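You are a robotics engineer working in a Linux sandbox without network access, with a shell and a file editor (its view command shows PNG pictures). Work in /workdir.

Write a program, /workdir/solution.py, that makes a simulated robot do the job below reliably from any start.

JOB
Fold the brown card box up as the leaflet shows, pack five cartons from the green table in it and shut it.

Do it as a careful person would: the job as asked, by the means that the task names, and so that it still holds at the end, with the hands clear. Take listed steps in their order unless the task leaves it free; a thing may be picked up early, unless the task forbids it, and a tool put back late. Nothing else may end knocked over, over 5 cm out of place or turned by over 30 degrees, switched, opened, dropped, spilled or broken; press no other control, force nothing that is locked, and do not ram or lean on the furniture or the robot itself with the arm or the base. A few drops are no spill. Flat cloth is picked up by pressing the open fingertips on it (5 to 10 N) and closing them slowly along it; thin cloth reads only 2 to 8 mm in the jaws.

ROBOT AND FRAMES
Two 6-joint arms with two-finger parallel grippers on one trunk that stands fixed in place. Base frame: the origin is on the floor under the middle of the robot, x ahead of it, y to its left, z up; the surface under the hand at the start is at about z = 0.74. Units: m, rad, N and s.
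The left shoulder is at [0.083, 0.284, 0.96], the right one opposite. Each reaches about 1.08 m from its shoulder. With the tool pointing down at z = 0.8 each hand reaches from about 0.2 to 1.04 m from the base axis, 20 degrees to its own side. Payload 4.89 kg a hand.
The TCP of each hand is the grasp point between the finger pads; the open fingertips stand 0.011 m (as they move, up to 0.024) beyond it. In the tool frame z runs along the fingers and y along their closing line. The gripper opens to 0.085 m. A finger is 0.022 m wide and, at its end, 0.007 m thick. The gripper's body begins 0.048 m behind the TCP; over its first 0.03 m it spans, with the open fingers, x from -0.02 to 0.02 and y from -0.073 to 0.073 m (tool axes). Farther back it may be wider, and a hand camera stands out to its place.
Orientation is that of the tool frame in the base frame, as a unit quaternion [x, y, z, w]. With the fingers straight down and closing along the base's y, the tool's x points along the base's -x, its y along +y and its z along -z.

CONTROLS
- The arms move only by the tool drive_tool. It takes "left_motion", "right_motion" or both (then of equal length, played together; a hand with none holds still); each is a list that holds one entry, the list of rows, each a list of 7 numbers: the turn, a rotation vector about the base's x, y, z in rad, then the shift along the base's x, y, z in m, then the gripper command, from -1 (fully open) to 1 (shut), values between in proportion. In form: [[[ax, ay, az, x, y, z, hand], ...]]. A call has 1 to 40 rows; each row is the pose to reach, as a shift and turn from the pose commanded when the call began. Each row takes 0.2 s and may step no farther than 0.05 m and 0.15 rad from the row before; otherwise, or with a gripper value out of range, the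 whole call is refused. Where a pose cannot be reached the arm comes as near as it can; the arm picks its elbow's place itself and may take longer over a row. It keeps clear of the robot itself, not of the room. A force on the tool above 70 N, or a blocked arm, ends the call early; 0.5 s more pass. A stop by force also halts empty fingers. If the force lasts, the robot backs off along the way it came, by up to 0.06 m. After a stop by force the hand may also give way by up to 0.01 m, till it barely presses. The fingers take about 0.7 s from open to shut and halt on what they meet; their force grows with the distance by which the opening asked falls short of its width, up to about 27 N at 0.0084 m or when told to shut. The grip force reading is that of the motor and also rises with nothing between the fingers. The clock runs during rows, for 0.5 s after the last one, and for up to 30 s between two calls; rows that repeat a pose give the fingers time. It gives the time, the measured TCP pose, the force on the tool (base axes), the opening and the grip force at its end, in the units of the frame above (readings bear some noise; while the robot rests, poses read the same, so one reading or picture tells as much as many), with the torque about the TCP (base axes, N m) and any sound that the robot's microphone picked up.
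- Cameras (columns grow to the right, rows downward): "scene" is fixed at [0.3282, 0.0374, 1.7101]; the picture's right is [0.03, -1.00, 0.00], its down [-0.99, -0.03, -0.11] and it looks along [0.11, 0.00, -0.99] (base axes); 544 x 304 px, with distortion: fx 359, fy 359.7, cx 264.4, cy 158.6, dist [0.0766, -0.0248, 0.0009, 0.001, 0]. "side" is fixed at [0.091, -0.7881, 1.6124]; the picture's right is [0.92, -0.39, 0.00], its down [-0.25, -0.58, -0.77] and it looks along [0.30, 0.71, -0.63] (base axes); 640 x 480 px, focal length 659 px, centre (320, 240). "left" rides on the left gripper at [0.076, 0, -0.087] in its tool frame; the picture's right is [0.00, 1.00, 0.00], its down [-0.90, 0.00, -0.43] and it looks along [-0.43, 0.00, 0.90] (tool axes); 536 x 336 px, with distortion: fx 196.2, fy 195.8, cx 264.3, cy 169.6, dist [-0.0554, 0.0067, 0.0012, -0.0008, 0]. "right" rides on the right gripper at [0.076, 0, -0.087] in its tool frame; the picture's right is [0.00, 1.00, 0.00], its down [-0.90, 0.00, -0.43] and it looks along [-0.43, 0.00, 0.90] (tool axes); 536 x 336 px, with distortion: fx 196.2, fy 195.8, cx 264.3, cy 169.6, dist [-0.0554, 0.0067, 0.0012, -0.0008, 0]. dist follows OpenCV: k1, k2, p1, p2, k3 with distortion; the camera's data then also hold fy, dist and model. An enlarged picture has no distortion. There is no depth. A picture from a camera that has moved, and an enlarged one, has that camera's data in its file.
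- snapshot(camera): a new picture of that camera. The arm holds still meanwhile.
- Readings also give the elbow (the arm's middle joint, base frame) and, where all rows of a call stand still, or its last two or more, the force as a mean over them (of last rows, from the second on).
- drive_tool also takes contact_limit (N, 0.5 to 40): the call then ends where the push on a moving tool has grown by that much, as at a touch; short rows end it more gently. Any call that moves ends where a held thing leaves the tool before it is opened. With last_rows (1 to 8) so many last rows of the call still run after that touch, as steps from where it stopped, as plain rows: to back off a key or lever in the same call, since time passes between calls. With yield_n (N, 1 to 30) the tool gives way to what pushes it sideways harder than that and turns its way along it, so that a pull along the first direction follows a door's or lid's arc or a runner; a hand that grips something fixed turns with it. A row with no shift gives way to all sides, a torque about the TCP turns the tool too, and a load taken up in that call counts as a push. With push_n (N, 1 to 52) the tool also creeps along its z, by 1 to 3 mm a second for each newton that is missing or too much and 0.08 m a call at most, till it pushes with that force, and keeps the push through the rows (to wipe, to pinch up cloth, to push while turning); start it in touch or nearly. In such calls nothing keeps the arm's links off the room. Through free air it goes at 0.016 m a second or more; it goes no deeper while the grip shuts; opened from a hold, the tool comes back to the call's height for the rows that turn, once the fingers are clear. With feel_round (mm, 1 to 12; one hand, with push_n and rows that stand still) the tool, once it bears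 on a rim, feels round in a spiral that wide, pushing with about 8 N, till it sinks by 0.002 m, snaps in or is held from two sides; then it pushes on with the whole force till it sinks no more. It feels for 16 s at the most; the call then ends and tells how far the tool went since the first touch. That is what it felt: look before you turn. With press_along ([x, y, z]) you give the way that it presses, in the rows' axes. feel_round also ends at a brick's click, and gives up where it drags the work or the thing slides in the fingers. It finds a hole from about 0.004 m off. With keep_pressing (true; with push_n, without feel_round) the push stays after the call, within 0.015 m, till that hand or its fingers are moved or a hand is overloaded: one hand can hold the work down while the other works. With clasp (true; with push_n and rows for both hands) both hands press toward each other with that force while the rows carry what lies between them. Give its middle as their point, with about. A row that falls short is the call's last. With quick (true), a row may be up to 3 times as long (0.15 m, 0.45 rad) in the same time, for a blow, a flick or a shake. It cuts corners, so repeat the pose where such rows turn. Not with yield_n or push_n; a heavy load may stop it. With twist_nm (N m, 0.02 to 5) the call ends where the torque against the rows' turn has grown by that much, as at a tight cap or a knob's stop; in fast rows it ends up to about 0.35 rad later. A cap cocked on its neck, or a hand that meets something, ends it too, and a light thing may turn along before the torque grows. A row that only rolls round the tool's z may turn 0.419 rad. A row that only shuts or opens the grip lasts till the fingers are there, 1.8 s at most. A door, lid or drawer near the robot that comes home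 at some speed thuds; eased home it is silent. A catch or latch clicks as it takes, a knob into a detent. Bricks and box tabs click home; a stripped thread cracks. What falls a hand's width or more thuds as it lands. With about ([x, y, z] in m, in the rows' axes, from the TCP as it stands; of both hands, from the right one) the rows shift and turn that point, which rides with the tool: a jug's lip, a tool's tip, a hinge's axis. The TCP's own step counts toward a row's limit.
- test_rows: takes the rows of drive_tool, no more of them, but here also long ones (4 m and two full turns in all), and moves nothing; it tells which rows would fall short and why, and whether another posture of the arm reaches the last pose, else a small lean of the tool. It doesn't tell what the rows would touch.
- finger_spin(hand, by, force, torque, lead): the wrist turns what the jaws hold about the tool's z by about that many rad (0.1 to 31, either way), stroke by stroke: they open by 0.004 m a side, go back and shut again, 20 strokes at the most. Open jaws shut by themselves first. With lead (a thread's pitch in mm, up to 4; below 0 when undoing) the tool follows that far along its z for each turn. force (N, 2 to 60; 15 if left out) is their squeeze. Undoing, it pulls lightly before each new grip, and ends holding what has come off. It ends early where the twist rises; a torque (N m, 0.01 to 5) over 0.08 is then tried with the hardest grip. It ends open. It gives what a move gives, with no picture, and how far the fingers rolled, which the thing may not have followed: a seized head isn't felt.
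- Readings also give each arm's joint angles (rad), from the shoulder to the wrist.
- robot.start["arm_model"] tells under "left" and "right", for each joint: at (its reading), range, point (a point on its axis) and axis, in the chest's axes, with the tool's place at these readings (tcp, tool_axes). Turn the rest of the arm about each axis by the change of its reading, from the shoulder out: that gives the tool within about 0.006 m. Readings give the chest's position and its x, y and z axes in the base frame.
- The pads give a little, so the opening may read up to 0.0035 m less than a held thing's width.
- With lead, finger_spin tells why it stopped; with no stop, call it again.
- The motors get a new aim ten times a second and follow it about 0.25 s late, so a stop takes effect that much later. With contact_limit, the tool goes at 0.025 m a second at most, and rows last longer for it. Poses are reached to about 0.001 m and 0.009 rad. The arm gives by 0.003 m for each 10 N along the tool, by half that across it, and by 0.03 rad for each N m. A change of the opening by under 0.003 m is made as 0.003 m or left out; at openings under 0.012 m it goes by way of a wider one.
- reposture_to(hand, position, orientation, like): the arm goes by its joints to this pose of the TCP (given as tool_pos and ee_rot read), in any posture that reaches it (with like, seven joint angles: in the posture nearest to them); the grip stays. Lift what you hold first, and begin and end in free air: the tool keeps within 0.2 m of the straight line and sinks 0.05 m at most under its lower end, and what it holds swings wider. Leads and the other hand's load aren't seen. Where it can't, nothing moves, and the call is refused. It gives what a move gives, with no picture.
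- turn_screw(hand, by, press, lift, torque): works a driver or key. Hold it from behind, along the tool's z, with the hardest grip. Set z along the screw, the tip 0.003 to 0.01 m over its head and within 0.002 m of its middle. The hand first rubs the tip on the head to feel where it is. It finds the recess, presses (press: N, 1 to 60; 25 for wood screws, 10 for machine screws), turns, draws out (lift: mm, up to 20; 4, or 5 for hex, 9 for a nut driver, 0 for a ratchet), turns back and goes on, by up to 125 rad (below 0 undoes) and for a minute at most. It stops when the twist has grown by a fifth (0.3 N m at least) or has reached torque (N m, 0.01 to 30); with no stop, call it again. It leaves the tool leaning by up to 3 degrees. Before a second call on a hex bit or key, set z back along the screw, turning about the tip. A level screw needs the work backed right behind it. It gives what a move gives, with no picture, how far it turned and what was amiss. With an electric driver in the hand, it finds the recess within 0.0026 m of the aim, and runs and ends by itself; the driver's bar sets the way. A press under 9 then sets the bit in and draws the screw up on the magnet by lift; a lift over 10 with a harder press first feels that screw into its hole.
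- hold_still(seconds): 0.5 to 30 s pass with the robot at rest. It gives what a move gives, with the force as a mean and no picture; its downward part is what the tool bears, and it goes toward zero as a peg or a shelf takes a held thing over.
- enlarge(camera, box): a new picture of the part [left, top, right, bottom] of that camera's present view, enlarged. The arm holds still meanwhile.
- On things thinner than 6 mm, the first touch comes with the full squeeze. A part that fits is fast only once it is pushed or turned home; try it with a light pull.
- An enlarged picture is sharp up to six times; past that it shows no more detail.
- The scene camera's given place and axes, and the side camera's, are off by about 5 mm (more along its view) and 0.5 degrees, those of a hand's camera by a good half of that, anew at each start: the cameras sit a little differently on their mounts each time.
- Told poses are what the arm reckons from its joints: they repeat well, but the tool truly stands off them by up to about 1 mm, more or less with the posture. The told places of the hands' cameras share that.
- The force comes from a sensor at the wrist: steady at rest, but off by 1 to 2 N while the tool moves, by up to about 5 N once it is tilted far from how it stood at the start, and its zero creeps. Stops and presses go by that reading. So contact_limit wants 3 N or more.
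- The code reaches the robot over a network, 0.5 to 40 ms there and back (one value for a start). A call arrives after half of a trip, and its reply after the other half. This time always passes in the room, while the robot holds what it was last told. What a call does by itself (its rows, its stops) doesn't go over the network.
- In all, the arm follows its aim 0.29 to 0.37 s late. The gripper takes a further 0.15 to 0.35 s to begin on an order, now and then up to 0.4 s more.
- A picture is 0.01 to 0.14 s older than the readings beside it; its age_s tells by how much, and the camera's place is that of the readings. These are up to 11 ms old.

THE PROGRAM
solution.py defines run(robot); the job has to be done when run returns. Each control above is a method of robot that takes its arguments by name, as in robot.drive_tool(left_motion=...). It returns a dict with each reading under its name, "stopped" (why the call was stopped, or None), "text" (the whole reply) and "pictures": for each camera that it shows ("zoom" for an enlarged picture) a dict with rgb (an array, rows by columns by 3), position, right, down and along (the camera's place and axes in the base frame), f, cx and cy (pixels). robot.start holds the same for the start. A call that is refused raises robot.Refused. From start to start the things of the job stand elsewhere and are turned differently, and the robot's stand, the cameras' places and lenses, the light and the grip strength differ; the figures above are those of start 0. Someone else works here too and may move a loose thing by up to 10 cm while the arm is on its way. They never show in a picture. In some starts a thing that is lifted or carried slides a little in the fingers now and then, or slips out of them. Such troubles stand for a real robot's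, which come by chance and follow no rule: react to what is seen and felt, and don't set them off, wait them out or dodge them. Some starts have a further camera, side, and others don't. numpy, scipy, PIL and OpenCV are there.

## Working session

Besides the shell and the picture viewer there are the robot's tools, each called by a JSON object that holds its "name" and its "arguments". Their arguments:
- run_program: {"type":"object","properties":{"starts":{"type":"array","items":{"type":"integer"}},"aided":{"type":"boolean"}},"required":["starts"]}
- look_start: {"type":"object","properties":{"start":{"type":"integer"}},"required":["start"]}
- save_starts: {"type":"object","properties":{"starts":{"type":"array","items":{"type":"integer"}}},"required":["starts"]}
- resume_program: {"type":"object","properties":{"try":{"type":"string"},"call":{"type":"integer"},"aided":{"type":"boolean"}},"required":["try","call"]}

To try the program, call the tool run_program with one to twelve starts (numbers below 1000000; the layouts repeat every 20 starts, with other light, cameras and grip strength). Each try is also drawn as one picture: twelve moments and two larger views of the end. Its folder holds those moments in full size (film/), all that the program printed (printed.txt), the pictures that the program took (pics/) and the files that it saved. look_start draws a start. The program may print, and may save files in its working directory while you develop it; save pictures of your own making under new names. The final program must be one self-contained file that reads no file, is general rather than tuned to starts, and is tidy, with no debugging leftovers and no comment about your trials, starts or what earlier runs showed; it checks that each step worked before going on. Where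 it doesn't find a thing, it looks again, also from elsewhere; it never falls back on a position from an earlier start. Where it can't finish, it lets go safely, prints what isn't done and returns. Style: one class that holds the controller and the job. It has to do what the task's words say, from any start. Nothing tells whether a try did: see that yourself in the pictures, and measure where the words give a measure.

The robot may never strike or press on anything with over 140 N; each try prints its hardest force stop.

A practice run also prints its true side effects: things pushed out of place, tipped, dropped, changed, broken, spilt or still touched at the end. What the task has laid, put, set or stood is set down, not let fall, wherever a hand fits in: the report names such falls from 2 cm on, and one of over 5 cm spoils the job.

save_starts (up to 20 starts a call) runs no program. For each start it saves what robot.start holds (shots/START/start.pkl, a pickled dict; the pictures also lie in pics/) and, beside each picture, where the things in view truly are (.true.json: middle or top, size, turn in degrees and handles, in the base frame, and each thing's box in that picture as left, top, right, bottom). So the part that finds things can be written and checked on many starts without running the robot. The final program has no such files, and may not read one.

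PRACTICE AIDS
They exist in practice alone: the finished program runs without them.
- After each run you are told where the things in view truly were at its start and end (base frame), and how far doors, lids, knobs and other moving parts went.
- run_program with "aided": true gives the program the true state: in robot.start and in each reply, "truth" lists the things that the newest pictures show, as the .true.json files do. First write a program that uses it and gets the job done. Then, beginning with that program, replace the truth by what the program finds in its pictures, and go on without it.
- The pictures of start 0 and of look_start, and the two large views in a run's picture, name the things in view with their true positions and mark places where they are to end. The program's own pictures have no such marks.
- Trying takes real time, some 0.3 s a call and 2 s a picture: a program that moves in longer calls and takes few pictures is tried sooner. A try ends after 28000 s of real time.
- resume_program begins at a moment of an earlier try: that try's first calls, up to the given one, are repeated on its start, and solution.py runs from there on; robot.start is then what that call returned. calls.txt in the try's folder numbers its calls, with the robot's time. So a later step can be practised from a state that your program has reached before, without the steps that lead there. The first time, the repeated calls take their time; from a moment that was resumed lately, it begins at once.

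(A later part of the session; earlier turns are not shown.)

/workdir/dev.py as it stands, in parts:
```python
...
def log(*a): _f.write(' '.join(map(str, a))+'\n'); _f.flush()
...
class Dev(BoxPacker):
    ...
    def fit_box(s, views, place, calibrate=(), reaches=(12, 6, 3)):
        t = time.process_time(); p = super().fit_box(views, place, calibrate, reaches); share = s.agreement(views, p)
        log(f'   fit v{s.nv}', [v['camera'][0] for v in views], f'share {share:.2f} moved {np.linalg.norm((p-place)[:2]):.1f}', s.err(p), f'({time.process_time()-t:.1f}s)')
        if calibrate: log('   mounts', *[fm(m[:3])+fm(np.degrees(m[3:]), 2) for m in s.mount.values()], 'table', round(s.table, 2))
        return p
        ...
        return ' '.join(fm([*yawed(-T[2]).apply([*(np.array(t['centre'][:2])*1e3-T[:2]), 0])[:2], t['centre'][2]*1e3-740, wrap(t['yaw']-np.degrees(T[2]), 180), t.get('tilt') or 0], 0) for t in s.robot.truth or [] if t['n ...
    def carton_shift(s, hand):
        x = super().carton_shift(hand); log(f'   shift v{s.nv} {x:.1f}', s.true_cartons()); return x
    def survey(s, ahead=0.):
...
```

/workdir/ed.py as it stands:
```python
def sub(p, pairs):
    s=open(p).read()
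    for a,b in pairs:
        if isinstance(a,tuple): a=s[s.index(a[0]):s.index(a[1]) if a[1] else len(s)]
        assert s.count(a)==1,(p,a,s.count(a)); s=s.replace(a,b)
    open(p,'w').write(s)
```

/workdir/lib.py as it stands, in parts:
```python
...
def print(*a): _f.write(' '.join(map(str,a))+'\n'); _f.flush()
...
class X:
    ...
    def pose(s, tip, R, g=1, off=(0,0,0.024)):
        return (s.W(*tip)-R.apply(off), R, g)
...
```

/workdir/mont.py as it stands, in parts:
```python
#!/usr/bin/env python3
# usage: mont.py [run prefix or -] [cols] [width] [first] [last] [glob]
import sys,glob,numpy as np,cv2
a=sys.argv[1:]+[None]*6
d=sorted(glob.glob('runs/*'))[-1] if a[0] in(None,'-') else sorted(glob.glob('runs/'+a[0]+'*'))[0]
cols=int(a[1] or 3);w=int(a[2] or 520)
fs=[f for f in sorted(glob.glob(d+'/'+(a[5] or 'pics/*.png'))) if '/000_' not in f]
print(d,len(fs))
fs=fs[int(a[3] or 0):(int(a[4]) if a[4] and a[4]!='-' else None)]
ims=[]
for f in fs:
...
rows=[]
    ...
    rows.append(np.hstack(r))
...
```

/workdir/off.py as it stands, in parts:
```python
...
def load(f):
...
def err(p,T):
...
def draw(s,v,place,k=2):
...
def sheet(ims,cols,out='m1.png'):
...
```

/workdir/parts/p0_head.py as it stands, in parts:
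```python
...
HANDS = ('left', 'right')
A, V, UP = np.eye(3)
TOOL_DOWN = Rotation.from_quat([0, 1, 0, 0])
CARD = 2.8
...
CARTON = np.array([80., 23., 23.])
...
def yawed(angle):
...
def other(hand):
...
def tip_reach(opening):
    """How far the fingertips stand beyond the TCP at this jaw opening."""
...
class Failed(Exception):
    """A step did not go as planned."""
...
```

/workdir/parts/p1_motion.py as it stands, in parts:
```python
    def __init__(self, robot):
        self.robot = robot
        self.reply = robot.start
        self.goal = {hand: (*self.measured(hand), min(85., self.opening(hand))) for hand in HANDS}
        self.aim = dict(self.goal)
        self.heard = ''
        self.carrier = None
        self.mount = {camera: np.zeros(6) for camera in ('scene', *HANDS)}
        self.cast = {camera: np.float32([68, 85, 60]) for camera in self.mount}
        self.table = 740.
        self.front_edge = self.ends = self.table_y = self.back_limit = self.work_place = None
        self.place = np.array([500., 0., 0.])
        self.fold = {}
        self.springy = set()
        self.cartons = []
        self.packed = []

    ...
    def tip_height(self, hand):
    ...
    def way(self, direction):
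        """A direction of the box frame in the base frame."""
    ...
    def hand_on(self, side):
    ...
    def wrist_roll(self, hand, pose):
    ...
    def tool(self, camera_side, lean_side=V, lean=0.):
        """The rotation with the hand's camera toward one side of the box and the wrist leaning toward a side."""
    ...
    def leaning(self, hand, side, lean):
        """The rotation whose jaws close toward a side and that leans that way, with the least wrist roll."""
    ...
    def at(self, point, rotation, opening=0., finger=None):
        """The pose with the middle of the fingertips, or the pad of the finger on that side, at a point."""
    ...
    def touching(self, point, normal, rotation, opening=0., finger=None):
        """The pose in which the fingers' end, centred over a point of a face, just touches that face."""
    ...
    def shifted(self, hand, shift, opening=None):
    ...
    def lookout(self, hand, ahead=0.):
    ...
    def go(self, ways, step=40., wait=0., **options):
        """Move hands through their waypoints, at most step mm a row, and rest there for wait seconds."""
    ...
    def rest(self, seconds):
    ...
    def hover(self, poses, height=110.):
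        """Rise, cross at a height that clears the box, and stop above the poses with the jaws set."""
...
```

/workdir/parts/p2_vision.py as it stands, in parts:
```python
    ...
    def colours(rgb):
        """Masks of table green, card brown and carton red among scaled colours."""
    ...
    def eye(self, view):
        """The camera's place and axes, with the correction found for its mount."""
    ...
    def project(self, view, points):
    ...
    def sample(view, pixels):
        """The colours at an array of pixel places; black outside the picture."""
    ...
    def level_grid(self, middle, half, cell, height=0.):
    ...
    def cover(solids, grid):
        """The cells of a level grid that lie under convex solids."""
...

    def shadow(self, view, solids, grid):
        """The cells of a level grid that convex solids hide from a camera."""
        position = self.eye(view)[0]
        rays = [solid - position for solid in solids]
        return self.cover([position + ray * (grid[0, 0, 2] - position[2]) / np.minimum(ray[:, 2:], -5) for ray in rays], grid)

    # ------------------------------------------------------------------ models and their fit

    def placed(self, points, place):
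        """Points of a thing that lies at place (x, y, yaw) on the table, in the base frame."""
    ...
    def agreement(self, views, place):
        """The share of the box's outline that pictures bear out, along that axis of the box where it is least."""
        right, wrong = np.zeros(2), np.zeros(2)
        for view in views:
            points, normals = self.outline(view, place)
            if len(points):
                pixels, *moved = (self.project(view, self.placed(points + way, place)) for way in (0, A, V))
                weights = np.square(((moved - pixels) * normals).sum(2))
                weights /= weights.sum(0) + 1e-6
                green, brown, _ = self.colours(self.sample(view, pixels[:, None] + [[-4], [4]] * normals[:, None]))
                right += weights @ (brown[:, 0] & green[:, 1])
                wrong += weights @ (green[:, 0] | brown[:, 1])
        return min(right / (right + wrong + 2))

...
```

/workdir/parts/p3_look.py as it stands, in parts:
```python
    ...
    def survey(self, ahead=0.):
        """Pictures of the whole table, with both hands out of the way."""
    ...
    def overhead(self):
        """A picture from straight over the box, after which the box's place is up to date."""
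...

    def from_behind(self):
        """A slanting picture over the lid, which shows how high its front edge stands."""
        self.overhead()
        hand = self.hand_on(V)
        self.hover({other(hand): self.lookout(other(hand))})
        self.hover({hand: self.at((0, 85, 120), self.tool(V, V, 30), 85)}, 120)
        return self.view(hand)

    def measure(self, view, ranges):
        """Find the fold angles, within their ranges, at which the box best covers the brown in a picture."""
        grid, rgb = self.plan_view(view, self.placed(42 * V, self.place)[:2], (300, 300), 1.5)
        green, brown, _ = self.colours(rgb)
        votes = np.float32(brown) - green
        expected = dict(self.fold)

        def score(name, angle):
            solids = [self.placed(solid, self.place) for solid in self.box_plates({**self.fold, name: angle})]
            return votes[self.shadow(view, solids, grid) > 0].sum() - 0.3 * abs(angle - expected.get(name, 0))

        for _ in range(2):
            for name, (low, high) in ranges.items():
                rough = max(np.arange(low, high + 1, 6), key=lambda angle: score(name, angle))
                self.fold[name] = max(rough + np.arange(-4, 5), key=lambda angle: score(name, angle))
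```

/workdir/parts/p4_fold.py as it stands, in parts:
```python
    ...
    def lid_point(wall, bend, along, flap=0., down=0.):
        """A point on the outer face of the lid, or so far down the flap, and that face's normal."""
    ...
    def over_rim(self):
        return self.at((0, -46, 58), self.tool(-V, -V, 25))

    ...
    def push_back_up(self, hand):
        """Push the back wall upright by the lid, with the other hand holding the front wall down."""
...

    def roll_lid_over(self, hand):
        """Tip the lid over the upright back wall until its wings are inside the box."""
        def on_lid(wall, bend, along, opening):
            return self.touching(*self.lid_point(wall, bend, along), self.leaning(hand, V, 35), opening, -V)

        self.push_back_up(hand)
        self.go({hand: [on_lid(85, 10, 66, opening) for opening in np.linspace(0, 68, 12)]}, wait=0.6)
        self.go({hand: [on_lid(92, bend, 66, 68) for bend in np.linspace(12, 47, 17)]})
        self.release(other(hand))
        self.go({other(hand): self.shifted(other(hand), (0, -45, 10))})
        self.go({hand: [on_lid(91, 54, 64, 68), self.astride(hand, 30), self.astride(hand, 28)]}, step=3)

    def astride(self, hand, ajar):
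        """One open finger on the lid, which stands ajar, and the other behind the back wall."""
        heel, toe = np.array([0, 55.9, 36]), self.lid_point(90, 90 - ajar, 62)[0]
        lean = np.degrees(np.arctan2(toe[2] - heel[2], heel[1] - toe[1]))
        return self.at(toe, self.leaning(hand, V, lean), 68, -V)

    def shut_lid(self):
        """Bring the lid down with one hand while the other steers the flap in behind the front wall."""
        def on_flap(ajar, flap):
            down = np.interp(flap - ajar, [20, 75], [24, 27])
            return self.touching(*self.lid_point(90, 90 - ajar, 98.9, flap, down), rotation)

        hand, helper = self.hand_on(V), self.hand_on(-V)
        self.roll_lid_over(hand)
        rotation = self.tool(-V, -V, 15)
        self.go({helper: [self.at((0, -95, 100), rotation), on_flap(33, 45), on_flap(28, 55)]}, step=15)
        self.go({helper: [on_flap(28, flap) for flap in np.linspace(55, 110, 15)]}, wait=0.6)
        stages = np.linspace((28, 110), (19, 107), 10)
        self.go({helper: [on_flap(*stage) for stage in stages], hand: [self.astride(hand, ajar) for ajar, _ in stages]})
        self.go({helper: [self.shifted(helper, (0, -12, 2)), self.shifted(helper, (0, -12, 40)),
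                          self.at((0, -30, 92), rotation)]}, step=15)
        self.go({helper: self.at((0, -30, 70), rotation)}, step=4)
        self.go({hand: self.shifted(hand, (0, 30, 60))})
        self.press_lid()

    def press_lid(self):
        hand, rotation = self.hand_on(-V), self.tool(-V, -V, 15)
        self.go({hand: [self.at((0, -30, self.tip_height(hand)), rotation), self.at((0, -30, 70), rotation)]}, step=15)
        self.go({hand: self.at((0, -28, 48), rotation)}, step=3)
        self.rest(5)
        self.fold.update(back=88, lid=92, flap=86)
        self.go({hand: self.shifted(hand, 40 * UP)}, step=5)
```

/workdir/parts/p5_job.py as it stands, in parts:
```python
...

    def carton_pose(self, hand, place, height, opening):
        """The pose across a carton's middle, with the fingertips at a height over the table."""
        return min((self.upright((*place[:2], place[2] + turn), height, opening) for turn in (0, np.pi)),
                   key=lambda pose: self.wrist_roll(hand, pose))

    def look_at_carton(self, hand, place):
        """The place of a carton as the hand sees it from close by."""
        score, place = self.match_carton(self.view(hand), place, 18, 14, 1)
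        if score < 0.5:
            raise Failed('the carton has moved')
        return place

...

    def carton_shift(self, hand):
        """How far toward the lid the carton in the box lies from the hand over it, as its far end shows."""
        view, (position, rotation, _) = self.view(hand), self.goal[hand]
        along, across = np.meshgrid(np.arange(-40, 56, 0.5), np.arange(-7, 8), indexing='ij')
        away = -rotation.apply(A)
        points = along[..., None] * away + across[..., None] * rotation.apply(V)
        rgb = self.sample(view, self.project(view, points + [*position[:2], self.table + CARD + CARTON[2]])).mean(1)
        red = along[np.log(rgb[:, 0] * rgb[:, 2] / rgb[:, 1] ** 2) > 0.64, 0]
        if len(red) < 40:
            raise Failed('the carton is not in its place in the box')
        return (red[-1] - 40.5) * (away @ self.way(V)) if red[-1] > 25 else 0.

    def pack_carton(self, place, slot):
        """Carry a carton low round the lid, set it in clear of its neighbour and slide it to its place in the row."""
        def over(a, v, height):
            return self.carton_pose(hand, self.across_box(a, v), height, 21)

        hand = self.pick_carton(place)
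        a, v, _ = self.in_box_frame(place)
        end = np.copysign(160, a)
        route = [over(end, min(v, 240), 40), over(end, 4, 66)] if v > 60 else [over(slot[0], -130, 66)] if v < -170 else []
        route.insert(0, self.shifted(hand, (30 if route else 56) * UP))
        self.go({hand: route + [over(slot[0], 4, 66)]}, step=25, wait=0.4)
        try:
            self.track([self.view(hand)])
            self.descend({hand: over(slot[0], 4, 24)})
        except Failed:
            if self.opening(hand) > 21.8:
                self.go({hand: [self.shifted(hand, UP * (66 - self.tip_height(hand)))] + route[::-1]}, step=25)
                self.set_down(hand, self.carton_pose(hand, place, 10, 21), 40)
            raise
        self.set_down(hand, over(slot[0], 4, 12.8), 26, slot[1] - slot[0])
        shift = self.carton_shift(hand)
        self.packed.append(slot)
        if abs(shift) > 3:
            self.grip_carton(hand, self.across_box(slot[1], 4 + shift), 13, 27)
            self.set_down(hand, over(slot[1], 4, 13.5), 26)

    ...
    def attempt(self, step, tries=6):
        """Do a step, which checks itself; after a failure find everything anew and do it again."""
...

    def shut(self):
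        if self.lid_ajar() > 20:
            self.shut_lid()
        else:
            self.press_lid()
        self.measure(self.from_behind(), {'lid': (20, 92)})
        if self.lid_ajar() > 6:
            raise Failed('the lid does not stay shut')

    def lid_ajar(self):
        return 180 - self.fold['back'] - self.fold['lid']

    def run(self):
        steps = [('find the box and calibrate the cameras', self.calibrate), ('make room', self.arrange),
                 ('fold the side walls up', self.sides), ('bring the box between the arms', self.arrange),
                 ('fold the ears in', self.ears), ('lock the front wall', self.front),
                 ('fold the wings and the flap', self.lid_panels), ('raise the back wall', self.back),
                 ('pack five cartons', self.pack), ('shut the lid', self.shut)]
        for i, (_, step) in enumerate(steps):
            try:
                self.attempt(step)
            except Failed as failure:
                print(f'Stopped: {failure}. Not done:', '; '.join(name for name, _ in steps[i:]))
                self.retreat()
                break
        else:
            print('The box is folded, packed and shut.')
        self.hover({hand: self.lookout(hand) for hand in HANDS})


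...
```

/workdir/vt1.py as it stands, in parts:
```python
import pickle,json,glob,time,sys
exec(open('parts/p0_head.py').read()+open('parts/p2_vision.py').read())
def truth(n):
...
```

```bash
cd /workdir && cat > ot6.py <<'E'
exec(open('off.py').read())
L=[load(f'runs/038_start35/v{n:03d}.pkl') for n in (1,4,5,6,7,8,9)]
s=L[0][0]; s.place=L[1][0].place; p=s.fit_box([l[1] for l in L],s.place,tuple(s.mount),(14,9,5,3))
print([round(s.agreement([l[1]],p),2) for l in L], err(p,L[0][2]['true_place']))
sheet([draw(s,l[1],p,2) for l in L[:4]],2)
E
python3 ot6.py
```

```text
[np.float64(0.66), np.float64(0.94), np.float64(0.93), np.float64(0.86), np.float64(0.95), np.float64(0.85), np.float64(0.91)]  -0.6   0.2  0.15
```

View /workdir/m1.png

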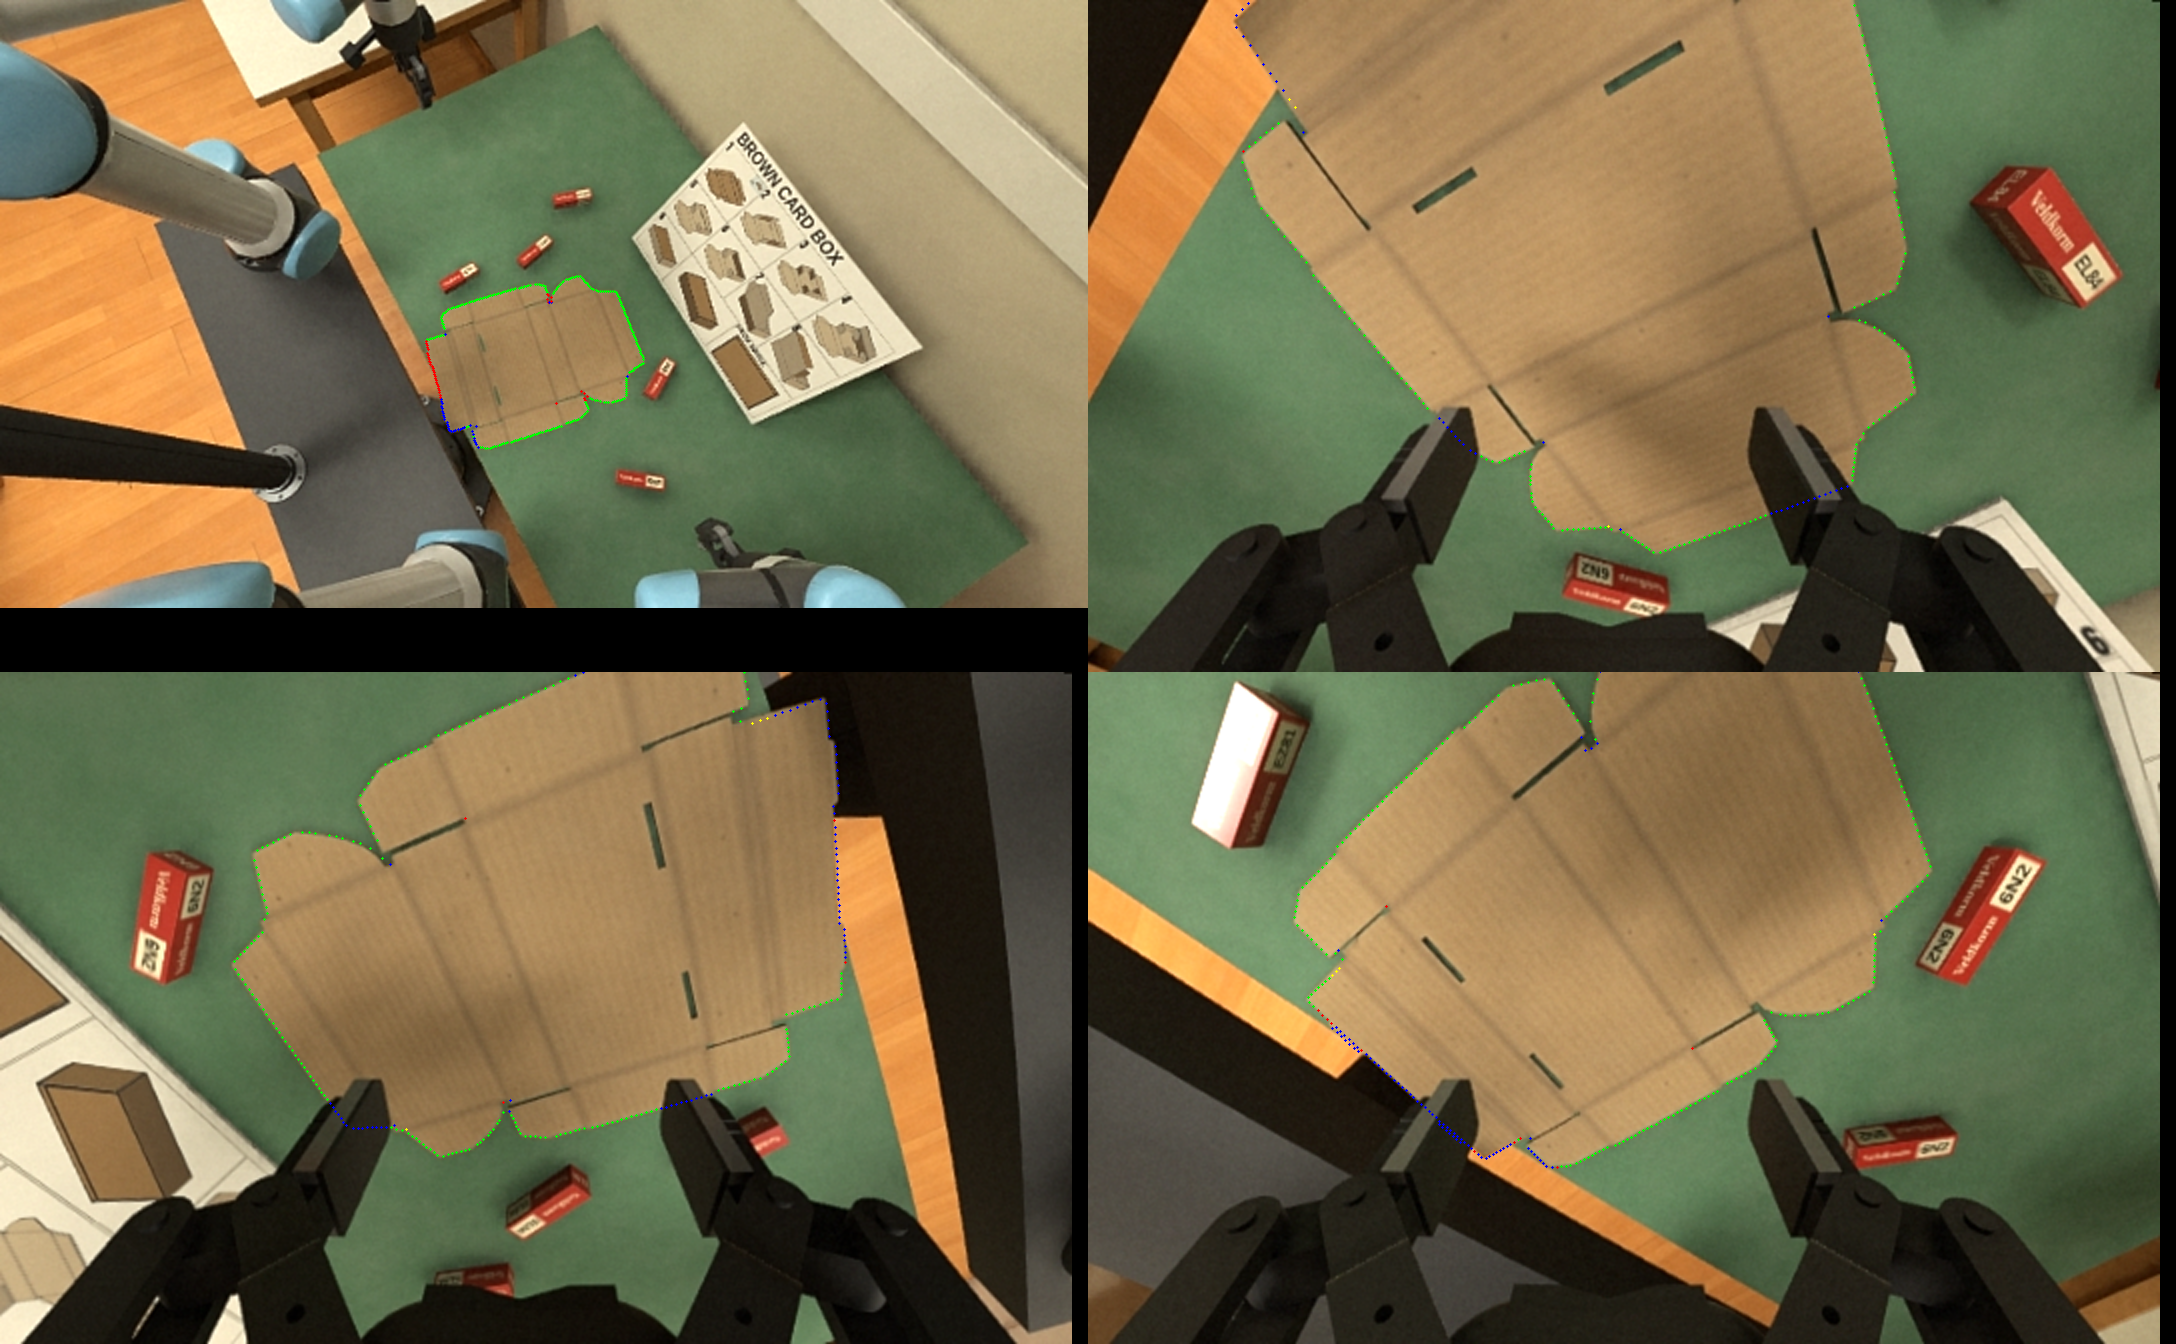

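```bash
cd /workdir && python3 - <<'E'
from ed import sub
sub('parts/p2_vision.py', [('''                wrong += weights @ (green[:, 0] | brown[:, 1])
''','''                behind = self.on_level(view, self.placed(points, place), self.table)
                wrong += weights @ (green[:, 0] | brown[:, 1] & (behind[:, 0] > self.front_edge + 15))
'''),
(('    def shadow(', '    # ------------------------------------------------------------------ models'), '''    def on_level(self, view, points, z):
        """Where a camera's rays through these points meet a level plane."""
        position = self.eye(view)[0]
        return position + (points - position) * (z - position[2]) / np.minimum(points[:, 2:] - position[2], -5)

    def shadow(self, view, solids, grid):
        """The cells of a level grid that convex solids hide from a camera."""
        return self.cover([self.on_level(view, solid, grid[0, 0, 2]) for solid in solids], grid)

''')])
sub('parts/p0_head.py', [('''        self.front_edge = self.ends = self.table_y''','''        self.front_edge = np.inf
        self.ends = self.table_y''')])
sub('parts/p4_fold.py', [
('''        return self.at((0, -46, 58), self.tool(-V, -V, 25))''','''        return self.at((0, -44, 59), self.tool(-V, -V, 35))'''),
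(('    def roll_lid_over(', '    def astride('), '''    def roll_lid_over(self, hand):
        """Tip the lid over the upright back wall until its wings are inside the box."""
        def on_lid(wall, bend, along, opening):
            return self.touching(*self.lid_point(wall, bend, along), self.leaning(hand, V, 35), opening, -V)

        self.push_back_up(hand)
        self.fold.update(back=50, lid=max(30, self.fold['lid']))
        self.go({hand: [on_lid(85, 10, 66, opening) for opening in np.linspace(0, 68, 12)]}, wait=0.6)
        self.go({hand: [on_lid(92, bend, 66, 68) for bend in np.linspace(12, 47, 17)]})
        self.go({other(hand): [self.shifted(other(hand), shift) for shift in ((0, 0, 14), (0, -45, 30))]}, step=7)
        self.go({hand: [on_lid(91, 51, 64, 68), self.astride(hand, 34)]}, step=3)

'''),
(('    def shut_lid(', None), '''    def shut_lid(self):
        """Bring the lid down with one hand while the other steers the flap in behind the front wall."""
        def on_flap(ajar, flap, down):
            return self.touching(*self.lid_point(90, 90 - ajar, 98.9, flap, down), rotation)

        hand, helper = self.hand_on(V), self.hand_on(-V)
        self.roll_lid_over(hand)
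        rotation = self.tool(-V, -V, 15)
        self.go({helper: [self.at((0, -100, 115), rotation), on_flap(39, 45, 35)]}, step=15)
        # The finger slides up the flap as it bends it, so that its friction doesn't drag the lid down.
        self.go({helper: [on_flap(*stage) for stage in np.linspace((34, 55, 35), (34, 110, 27), 15)]}, step=8, wait=0.6)
        stages = np.linspace((34, 110, 27), (19, 107, 27), 12)
        self.go({helper: [on_flap(*stage) for stage in stages],
                 hand: [self.astride(hand, stage[0]) for stage in stages]}, contact_limit=9)
        if self.reply['stopped']:
            raise Failed('the flap met the front wall')
        self.go({helper: [self.shifted(helper, (0, -12, 2)), self.shifted(helper, (0, -12, 40)),
                          self.at((0, -30, 92), rotation)]}, step=15)
        self.go({helper: self.at((0, -30, 70), rotation)}, step=4)
        self.go({hand: self.shifted(hand, (0, 30, 60))})
        self.press_lid()

    def press_lid(self):
        hand, rotation = self.hand_on(-V), self.tool(-V, -V, 15)
        self.go({hand: [self.at((0, -30, height), rotation) for height in (self.tip_height(hand), 70)]}, step=15)
        self.go({hand: self.at((0, -28, 48), rotation)}, step=3, contact_limit=8)
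        self.rest(5)
        self.go({hand: self.shifted(hand, 40 * UP)}, step=5)
''')])
sub('parts/p3_look.py', [
(('    def from_behind(', '    def measure('), '''    def lid_is_open(self):
        """Whether the cartons show in the box, or the lid stands over it, as seen from above."""
        view = self.survey()[0]
        inside = self.level_grid((0, 0), (70, 40), 2, 25) - self.table * UP
        return self.colours(self.sample(view, self.project(view, self.placed(inside, self.place))))[2].mean() > 0.06

    def from_behind(self):
        """A slanting picture over the lid, which shows how high its front edge stands."""
        hand = self.hand_on(V)
        self.hover({hand: self.at((0, 85, 120), self.tool(V, V, 30), 85)}, 120)
        return self.view(hand)

''')])
sub('parts/p5_job.py', [
(('    def shut(self', '    def run(self'), '''    def shut(self):
        if self.fold['back'] < 80:
            self.shut_lid()
        else:
            self.press_lid()
        if self.lid_is_open():
            self.fold.update(back=52, lid=54)
            raise Failed('the lid has sprung open')
        self.fold.update(back=88, lid=92, flap=86)
        self.overhead()
        self.measure(self.from_behind(), {'lid': (56, 92)})
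        if self.fold['lid'] < 86:
            raise Failed('the lid stands ajar')

''')])
E
cat > x2.py <<'E'
def run(robot):
    s = Dev(robot); s.verbose = False
    hand = 'left'; s.hover({h: s.lookout(h) for h in HANDS})
    def test(pose):
        aim = s.aim[hand]
        r = robot.test_rows(left_motion=[[[*map(float, (p[1]*aim[1].inv()).as_rotvec()), *map(float, (p[0]-aim[0])/1e3), 0.] for p in ((pose[0]+60*UP, *pose[1:]), pose)]])
        return r
    first = True
    for yaw in (0, 40, -40, 180):
        for lean in (0, 20, -20):
            if yaw and lean < 0 or abs(yaw) == 40 and lean: continue
            log('yaw', yaw, 'lean', lean)
            for x in (250, 290, 330, 370):
                row = ''
                for y in (60, 160, 240, 320, 400, 480):
                    R = Rotation.from_rotvec(yawed(np.radians(yaw)).apply(V)*np.radians(lean))*yawed(np.radians(yaw))*TOOL_DOWN
                    r = test((np.array([x, y, 750.])-R.apply(UP)*tip_reach(46), R, 46))
                    if first or (x, y, yaw, lean) == (290, 320, 0, 0): log({k: v for k, v in r.items()}); first = False
                    t = r['text']; row += ' B' if 'body' in t else ' ?' if 'short' in t and 'none' not in t.lower() and 'all rows' not in t.lower() else ' .'
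                log(x, row)
E
./mk2.sh dev.py x2.py
```

```text
Traceback (most recent call last):
  File "<stdin>", line 16, in <module>
  File "/workdir/ed.py", line 5, in sub
    assert s.count(a)==1,(p,a,s.count(a)); s=s.replace(a,b)
           ^^^^^^^^^^^^^
AssertionError: ('parts/p0_head.py', '        self.front_edge = self.ends = self.table_y', 0)
```

{"name": "run_program", "arguments": {"starts": [26]}}

```text
start 26: the program ran to its end; ended at 6 s after 169 calls; force stops 0; side effects: none; picture: runs/039_start26/film.png
truly, at the start (base frame, m): brown card box middle [0.402, 0.107, 0.741], turned 132.0 degrees; carton middle [0.451, -0.236, 0.751], turned -34.0 degrees; brown card box inside top [0.401, 0.106, 0.743], turned 132.0 degrees; carton middle [0.305, 0.331, 0.751], turned 21.0 degrees; carton middle [0.44, -0.106, 0.751], turned 1.0 degrees; carton middle [0.522, 0.389, 0.751], turned -18.0 degrees; carton middle [0.552, 0.314, 0.751], turned 19.0 degrees; brown card box left front ear middle [0.541, 0.072, 0.741], turned to -0.0 degrees (shut 90.0, open 0.0); brown card box left side middle [0.482, 0.018, 0.741], turned to 0.0 degrees (shut 90.0, open 0.0); brown card box left back ear middle [0.425, -0.033, 0.741], turned to 0.0 degrees (shut 90.0, open 0.0); box leaflet middle [0.779, 0.191, 0.873], turned -83.0 degrees; brown card box front wall middle [0.46, 0.159, 0.741], turned to -0.0 degrees (shut 90.0, open 0.0); brown card box wall top middle [0.479, 0.176, 0.741], turned to -0.0 degrees (shut 90.0, open 0.0); brown card box left lid wing middle [0.361, -0.075, 0.741], turned to 0.0 degrees (shut 90.0, open 0.0); brown card box inner wall middle [0.498, 0.193, 0.741], turned to -0.0 degrees (shut 90.0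, open 0.0); brown card box right front ear middle [0.382, 0.249, 0.741], turned to -0.0 degrees (shut 90.0, open 0.0)
truly, at the end (base frame, m): brown card box middle [0.402, 0.107, 0.741], turned 132.0 degrees; carton middle [0.451, -0.236, 0.751], turned -34.0 degrees; brown card box inside top [0.401, 0.106, 0.743], turned 132.0 degrees; carton middle [0.305, 0.331, 0.751], turned 21.0 degrees; carton middle [0.44, -0.106, 0.751], turned 1.0 degrees; carton middle [0.522, 0.389, 0.751], turned -18.0 degrees; carton middle [0.552, 0.314, 0.751], turned 19.0 degrees; brown card box right front ear middle [0.382, 0.249, 0.741], turned to -0.0 degrees (shut 90.0, open 0.0); brown card box inner wall middle [0.498, 0.193, 0.741], turned to -0.0 degrees (shut 90.0, open 0.0); brown card box right side middle [0.323, 0.196, 0.741], turned to 0.0 degrees (shut 90.0, open 0.0); brown card box wall top middle [0.479, 0.176, 0.741], turned to -0.0 degrees (shut 90.0, open 0.0); brown card box front wall middle [0.46, 0.159, 0.741], turned to -0.0 degrees (shut 90.0, open 0.0); brown card box right back ear middle [0.266, 0.145, 0.741], turned to 0.0 degrees (shut 90.0, open 0.0); brown card box left lid wing middle [0.361, -0.075, 0.741], turned to 0.0 degrees (shut 90.0, open 0.0)
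truly, parts that move: brown card box left front ear turns from 90 (shut) to 0 (open) degrees: -0 at the start, -0 to -0 on the way, -0 at the end; brown card box left side turns from 90 (shut) to 0 (open) degrees: 0 at the start, 0 to 0 on the way, 0 at the end; brown card box left back ear turns from 90 (shut) to 0 (open) degrees: 0 at the start, 0 to 0 on the way, 0 at the end; brown card box front wall turns from 90 (shut) to 0 (open) degrees: -0 at the start, -0 to -0 on the way, -0 at the end; brown card box wall top turns from 90 (shut) to 0 (open) degrees: -0 at the start, -0 to -0 on the way, -0 at the end; brown card box left lid wing turns from 90 (shut) to 0 (open) degrees: 0 at the start, 0 to 0 on the way, 0 at the end; brown card box inner wall turns from 90 (shut) to 0 (open) degrees: -0 at the start, -0 to -0 on the way, -0 at the end; brown card box right front ear turns from 90 (shut) to 0 (open) degrees: -0 at the start, -0 to -0 on the way, -0 at the end
```

```bash
cd /workdir && grep -n "front_edge = " parts/*.py; cat runs/039_start26/log.txt | cut -c1-900
```

```text
parts/p1_motion.py:11:        self.front_edge = self.ends = self.table_y = self.back_limit = self.work_place = None
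parts/p2_vision.py:224:        self.front_edge = x[green.sum(1) > 25][0]
yaw 0 lean 0
{'stopped': None, 'text': 'every row is in reach', 'every row is in reach': '', 'pictures': {}}
250  . . B B B B
{'stopped': None, 'text': "left hand would fall short: row 2 (row 2: the arm would meet the robot's body; short by 0.051 m and 0.0 rad; no clear posture reaches the last pose from here; it does with the tool turned by [-0.262, 0.0, 0.0] rad about the base axes)", 'left hand would fall short': "row 2 (row 2: the arm would meet the robot's body; short by 0.051 m and 0.0 rad; no clear posture reaches the last pose from here; it does with the tool turned by [-0.262, 0.0, 0.0] rad about the base axes)", 'pictures': {}}
290  . . . B B B
330  . . . . B .
370  . . . . . .
yaw 0 lean 20
250  . . . . . .
290  . . . . . .
330  . . . . . .
370  . . . . . .
yaw 0 lean -20
250  . B B B B B
290  . . B B B B
330  . . B B B B
370  . . . B B B
yaw 40 lean 0
250  . . B B B B
290  . . . B B B
330  . . . . B .
370  . . . . . .
yaw -40 lean 0
250  . . B B B B
290  . . . B B B
330  . . . . B .
370  . . . . . .
yaw 180 lean 0
250  ? ? ? B B B
290  ? ? ? B B B
330  ? ? ? . B .
370  ? ? ? . . .
yaw 180 lean 20
250  ? B B B B B
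290  ? B B B B B
330  ? ? B B B B
370  ? ? ? B B B
```

```bash
cd /workdir && python3 - <<'E'
from ed import sub
sub('parts/p1_motion.py', [('''        self.front_edge = self.ends = self.table_y''','''        self.front_edge = np.inf
        self.ends = self.table_y''')])
sub('parts/p4_fold.py', [
('''        return self.at((0, -46, 58), self.tool(-V, -V, 25))''','''        return self.at((0, -44, 59), self.tool(-V, -V, 35))'''),
(('    def roll_lid_over(', '    def astride('), '''    def roll_lid_over(self, hand):
        """Tip the lid over the upright back wall until its wings are inside the box."""
        def on_lid(wall, bend, along, opening):
            return self.touching(*self.lid_point(wall, bend, along), self.leaning(hand, V, 35), opening, -V)

        self.push_back_up(hand)
        self.fold.update(back=50, lid=max(30, self.fold['lid']))
        self.go({hand: [on_lid(85, 10, 66, opening) for opening in np.linspace(0, 68, 12)]}, wait=0.6)
        self.go({hand: [on_lid(92, bend, 66, 68) for bend in np.linspace(12, 47, 17)]})
        self.go({other(hand): [self.shifted(other(hand), shift) for shift in ((0, 0, 14), (0, -45, 30))]}, step=7)
        self.go({hand: [on_lid(91, 51, 64, 68), self.astride(hand, 34)]}, step=3)

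'''),
(('    def shut_lid(', None), '''    def shut_lid(self):
        """Bring the lid down with one hand while the other steers the flap in behind the front wall."""
        def on_flap(ajar, flap, down):
            return self.touching(*self.lid_point(90, 90 - ajar, 98.9, flap, down), rotation)

        hand, helper = self.hand_on(V), self.hand_on(-V)
        self.roll_lid_over(hand)
        rotation = self.tool(-V, -V, 15)
        self.go({helper: [self.at((0, -100, 115), rotation), on_flap(39, 45, 35)]}, step=15)
        # The finger slides up the flap as it bends it, so that its friction doesn't drag the lid down.
        self.go({helper: [on_flap(*stage) for stage in np.linspace((34, 55, 35), (34, 110, 27), 15)]}, step=8, wait=0.6)
        stages = np.linspace((34, 110, 27), (19, 107, 27), 12)
        self.go({helper: [on_flap(*stage) for stage in stages],
                 hand: [self.astride(hand, stage[0]) for stage in stages]}, contact_limit=9)
        if self.reply['stopped']:
            raise Failed('the flap met the front wall')
        self.go({helper: [self.shifted(helper, (0, -12, 2)), self.shifted(helper, (0, -12, 40)),
                          self.at((0, -30, 92), rotation)]}, step=15)
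        self.go({helper: self.at((0, -30, 70), rotation)}, step=4)
        self.go({hand: self.shifted(hand, (0, 30, 60))})
        self.press_lid()

    def press_lid(self):
        hand, rotation = self.hand_on(-V), self.tool(-V, -V, 15)
        self.go({hand: [self.at((0, -30, height), rotation) for height in (self.tip_height(hand), 70)]}, step=15)
        self.go({hand: self.at((0, -28, 48), rotation)}, step=3, contact_limit=8)
        self.rest(5)
        self.go({hand: self.shifted(hand, 40 * UP)}, step=5)
''')])
sub('parts/p3_look.py', [
(('    def from_behind(', '    def measure('), '''    def lid_is_open(self):
        """Whether the cartons show in the box from above."""
        view = self.survey()[0]
        inside = self.placed(np.mgrid[-70:71:2, -40:41:2, 25:26].T[0], self.place)
        return self.colours(self.sample(view, self.project(view, inside)))[2].mean() > 0.06

    def from_behind(self):
        """A slanting picture over the lid, which shows how high its front edge stands."""
        hand = self.hand_on(V)
        self.hover({other(hand): self.lookout(other(hand))})
        self.hover({hand: self.at((0, 85, 120), self.tool(V, V, 30), 85)}, 120)
        return self.view(hand)

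''')])
sub('parts/p5_job.py', [
(('    def carton_pose(', '    def look_at_carton('), '''    def carton_pose(self, hand, place, height, opening):
        """The pose across a carton's middle, with the fingertips at a height and the wrist leaning from the robot."""
        rotations = Rotation.from_euler('yz', [(0.35, place[2] + turn) for turn in (0, np.pi)]) * TOOL_DOWN
        tip = np.r_[place[:2], self.table + height]
        return min(((tip - rotation.apply(UP) * tip_reach(opening), rotation, opening) for rotation in rotations),
                   key=lambda pose: self.wrist_roll(hand, pose))

'''),
(('    def carton_shift(', '    def pack_carton('), '''    def carton_shift(self, hand, a):
        """How far toward the lid a carton lies from its place in the row, as the end away from the camera shows."""
        view = self.view(hand)
        away = np.sign(view['axes'][:, 1] @ self.way(-V))
        along, across = np.meshgrid(np.arange(-40, 56, 0.5), np.arange(-7, 8), indexing='ij')
        top = np.stack([a + across, 4 + away * along, np.full(along.shape, CARD + CARTON[2])], -1)
        rgb = self.sample(view, self.project(view, self.placed(top, self.place))).mean(1)
        red = along[np.log(rgb[:, 0] * rgb[:, 2] / rgb[:, 1] ** 2) > 0.64, 0]
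        if len(red) < 40:
            raise Failed('the carton is not in its place in the box')
        return away * (red[-1] - 40.5) if red[-1] > 25 else 0.

'''),
('self.carton_shift(hand)', 'self.carton_shift(hand, slot[1])'),
(('    def shut(self', '    def run(self'), '''    def shut(self):
        if self.fold['back'] < 80:
            self.shut_lid()
        else:
            self.press_lid()
        if self.lid_is_open():
            self.fold.update(back=52, lid=54)
            raise Failed('the lid has sprung open')
        self.fold.update(back=88, lid=92, flap=86)
        self.overhead()
        self.measure(self.from_behind(), {'lid': (56, 92)})
        if self.fold['lid'] < 86:
            raise Failed('the lid stands ajar')

''')])
sub('dev.py', [('def carton_shift(s, hand):\n        x = super().carton_shift(hand)','def carton_shift(s, hand, a):\n        x = super().carton_shift(hand, a)')])
E
cat > x1.py <<'E'
def go(s):
    s.film = ('shut_lid',)
    s.attempt(s.shut, 2)
E
./mk3.py 038_start27 337 x1.py; python3 - <<'E'
exec(open('off.py').read())
s,v,d=load('runs/038_start26/v055.pkl'); p=s.carton_pose('left',np.array([305,331,.3]),10,46); print(p[0],-p[1].apply(UP),p[1].apply(A))
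for n in (48,51,54):
    s,v,d=load(f'runs/038_start26/v{n:03d}.pkl'); s.view=lambda h:v; print(s.carton_shift(d['camera'],{48:-62,51:-24,54:0}[n]))
for r in (27,36,23,28):
  for f in sorted(glob.glob(f'runs/038_start{r}/v06*.pkl')):
    s,v,d=load(f)
    if d['camera']=='scene': s.survey=lambda:[v]; print(r,f,s.lid_is_open())
E
```

```text
[312.08082724 333.19035654 770.42050395] [0.32758279 0.10133323 0.93937271] [-0.89741703 -0.27760362  0.34289781]
-1.0
-0.0
0.5
27 runs/038_start27/v066.pkl True
27 runs/038_start27/v069.pkl True
36 runs/038_start36/v066.pkl True
23 runs/038_start23/v065.pkl True
```

{"name": "resume_program", "arguments": {"try": "038_start27", "call": 337, "aided": true}}

```text
start 27: the program ran to its end; ended at 925 s after 38 calls; force stops 0; side effects: none; picture: runs/040_start27/film.png
truly, at the start (base frame, m): brown card box middle [0.44, -0.005, 0.741], turned -73.0 degrees; carton middle [0.547, -0.316, 0.751], turned -30.0 degrees; brown card box inside top [0.442, -0.005, 0.743], turned -73.0 degrees; carton middle [0.503, -0.174, 0.751], turned 10.0 degrees; carton middle [0.522, 0.318, 0.751], turned -35.0 degrees; carton middle [0.585, 0.201, 0.751], turned -29.0 degrees; carton middle [0.404, 0.208, 0.751], turned -35.0 degrees; box leaflet middle [0.763, -0.119, 0.873], turned -101.0 degrees; brown card box left lid wing middle [0.555, 0.142, 0.741], turned to 0.0 degrees (shut 90.0, open 0.0); brown card box right back ear middle [0.548, -0.097, 0.741], turned to 0.0 degrees (shut 90.0, open 0.0); brown card box right side middle [0.474, -0.119, 0.741], turned to 0.0 degrees (shut 90.0, open 0.0); brown card box left back ear middle [0.48, 0.131, 0.741], turned to 0.0 degrees (shut 90.0, open 0.0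); brown card box right lid wing middle [0.617, -0.065, 0.741], turned to 0.0 degrees (shut 90.0, open 0.0); brown card box right front ear middle [0.398, -0.142, 0.741], turned to -0.0 degrees (shut 90.0, open 0.0); brown card box lid flap middle [0.648, 0.057, 0.741], turned to -0.0 degrees (shut 90.0, open 0.0); brown card box lid middle [0.583, 0.037, 0.741], turned to -0.0 degrees (shut 90.0, open 0.0)
truly, at the end (base frame, m): brown card box middle [0.433, -0.042, 0.741], turned 0.0 degrees; brown card box inside top [0.433, -0.04, 0.743], turned 0.0 degrees; carton middle [0.371, -0.036, 0.754], turned -90.0 degrees; brown card box back wall middle [0.433, 0.014, 0.764], turned to 87.3 degrees (shut 90.0, open 0.0); brown card box lid middle [0.433, -0.035, 0.785], turned to 94.4 degrees (shut 90.0, open 0.0); brown card box right lid wing middle [0.524, -0.037, 0.769], turned to 94.4 degrees (shut 90.0, open 0.0); brown card box left lid wing middle [0.342, -0.036, 0.769], turned to 93.6 degrees (shut 90.0, open 0.0); brown card box wall top middle [0.433, -0.093, 0.787], turned to 87.0 degrees (shut 90.0, open 0.0); brown card box right side middle [0.53, -0.042, 0.764], turned to 90.4 degrees (shut 90.0, open 0.0); brown card box left side middle [0.337, -0.041, 0.764], turned to 90.1 degrees (shut 90.0, open 0.0); brown card box lid flap middle [0.433, -0.085, 0.765], turned to 85.2 degrees (shut 90.0, open 0.0); brown card box inner wall middle [0.433, -0.089, 0.765], turned to 92.1 degrees (shut 90.0, open 0.0); brown card box front wall middle [0.433, -0.096, 0.764], turned to 89.3 degrees (shut 90.0, open 0.0); box leaflet middle [0.763, -0.119, 0.873], turned -101.0 degrees
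truly, parts that move: brown card box left lid wing turns from 90 (shut) to 0 (open) degrees: 0 at the start, 0 to 162.3 on the way, 93.6 at the end; brown card box right back ear turns from 90 (shut) to 0 (open) degrees: 0 at the start, -34.5 to 149 on the way, 89.4 at the end; brown card box right side turns from 90 (shut) to 0 (open) degrees: 0 at the start, 0 to 148.1 on the way, 90.4 at the end; brown card box left back ear turns from 90 (shut) to 0 (open) degrees: 0 at the start, -46.9 to 150.4 on the way, 89.3 at the end; brown card box right lid wing turns from 90 (shut) to 0 (open) degrees: 0 at the start, 0 to 163.4 on the way, 94.4 at the end; brown card box right front ear turns from 90 (shut) to 0 (open) degrees: -0 at the start, -34.6 to 134.2 on the way, 89.6 at the end; brown card box lid flap turns from 90 (shut) to 0 (open) degrees: -0 at the start, -0 to 109.6 on the way, 85.2 at the end; brown card box lid turns from 90 (shut) to 0 (open) degrees: -0 at the start, -0 to 94.4 on the way, 94.4 at the end
```

```bash
cd /workdir; ./lg 040_start27 | cut -c1-200; ./mont.py - 3 520 0 9 'pics/*zoom.png' | tail -1
```

```text
== shut at call 337
   fit v2 ['r', 'l'] share 0.97 moved 1.6 err [-0.1 0.1] -0.18 tilt 0 fw=89 iw=92 lfe=90 llw=94 flap=63 rfe=90 rlw=94 wt=87 (0.2s)
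#342 t=865 press:281 |r [0 -44 54] e[0.3 -0.5 12.7] F[-7 -1 39] w0.0
#343 t=866 press:285 |r [0 -44 54] e[2.2 -0.7 12.7] F[-2 -2 37] w0.0
#344 t=869 push_back_up:891 |l [-1 59 112] F[-1 -0 -0] w0.0 |r F[-2 -2 37]
#345 t=873 roll_lid_over:911 |l [0 87 93] F[-2 -1 0] w68.0 |r F[-2 -2 37]
#346 t=877 roll_lid_over:912 |l [-0 33 73] F[-2 1 0] w68.4 |r F[-2 -3 37]
#347 t=879 roll_lid_over:913 |r [-2 -89 71] F[-0 -2 0] w0.0
#348 t=881 roll_lid_over:914 |l [-0 29 60] F[-1 -1 2] w68.4
#349 t=883 shut_lid:930 |r [1 -58 107] F[1 -1 0] w0.0
      peek err [-0.2 5.8] 0.83 tilt 0 bw=90 iw=92 lbe=90 llw=94 lid=52 flap=63 rbe=90 rlw=94 wt=87
#352 t=888 shut_lid:932 |r [1 -44 78] F[0 -6 2] w0.0
      peek err [0.9 2.8] 0.84 tilt 0 bw=85 fw=89 iw=92 lbe=89 llw=94 lid=61 flap=109 rbe=89 wt=87
#354 t=891 shut_lid:934 |l [-0 27 52] F[-2 1 0] w68.4 |r [1 -51 52] F[-0 -4 2] w0.0
      peek err [0.6 1.3] 0.64 tilt 0 bw=85 fw=89 iw=92 lbe=89 lid=77 flap=103 rbe=89 rfe=90 wt=87
#356 t=893 shut_lid:938 |r [1 -30 92] F[-0 -2 0] w0.0
      peek err [0.6 2.8] 0.64 tilt 0 bw=85 fw=89 iw=92 lbe=89 lid=76 flap=93 rbe=89 rlw=94 wt=87
#358 t=895 shut_lid:940 |r [1 -30 71] F[-0 -3 3] w0.0
      peek err [0.6 1.5] 0.01 tilt 0 bw=86 fw=89 iw=92 lbe=89 lid=82 flap=93 rbe=89 rfe=90 wt=87
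#360 t=896 shut_lid:941 |l [0 56 111] F[-1 -1 -0] w68.0
      peek err [0.6 1.0] 0.01 tilt 0 bw=86 fw=89 iw=92 lfe=90 lid=82 flap=93 rfe=90 rlw=94 wt=87
#362 t=897 press_lid:946 |r [1 -30 70] F[0 -2 2] w0.0
#363 t=899 press_lid:947 |r [0 -28 48] F[0 -1 2] w0.0
#365 t=907 press_lid:949 |r [0 -28 88] F[0 -1 0] w0.0
   true cartons [64 4 14 -90 0] [-62 6 14 -90 0] [-15 4 14 -88 0] [-38 2 14 -88 0] [24 4 14 -90 0] box [433.0 -41.7 0.0]
   fit v6 ['r'] share 0.83 moved 1.5 err [0.5 0.4] -0.28 tilt 0 bw=87 fw=89 iw=92 llw=94 ls=90 lid=94 flap=85 rlw=94 rs=90 wt=87 (0.1s)
   measure {'lid': 92.0} err [0.5 0.4] -0.28 tilt 0 bw=87 fw=89 iw=92 llw=94 ls=90 lid=94 flap=85 rlw=94 rs=90 wt=87
runs/040_start27 6
```

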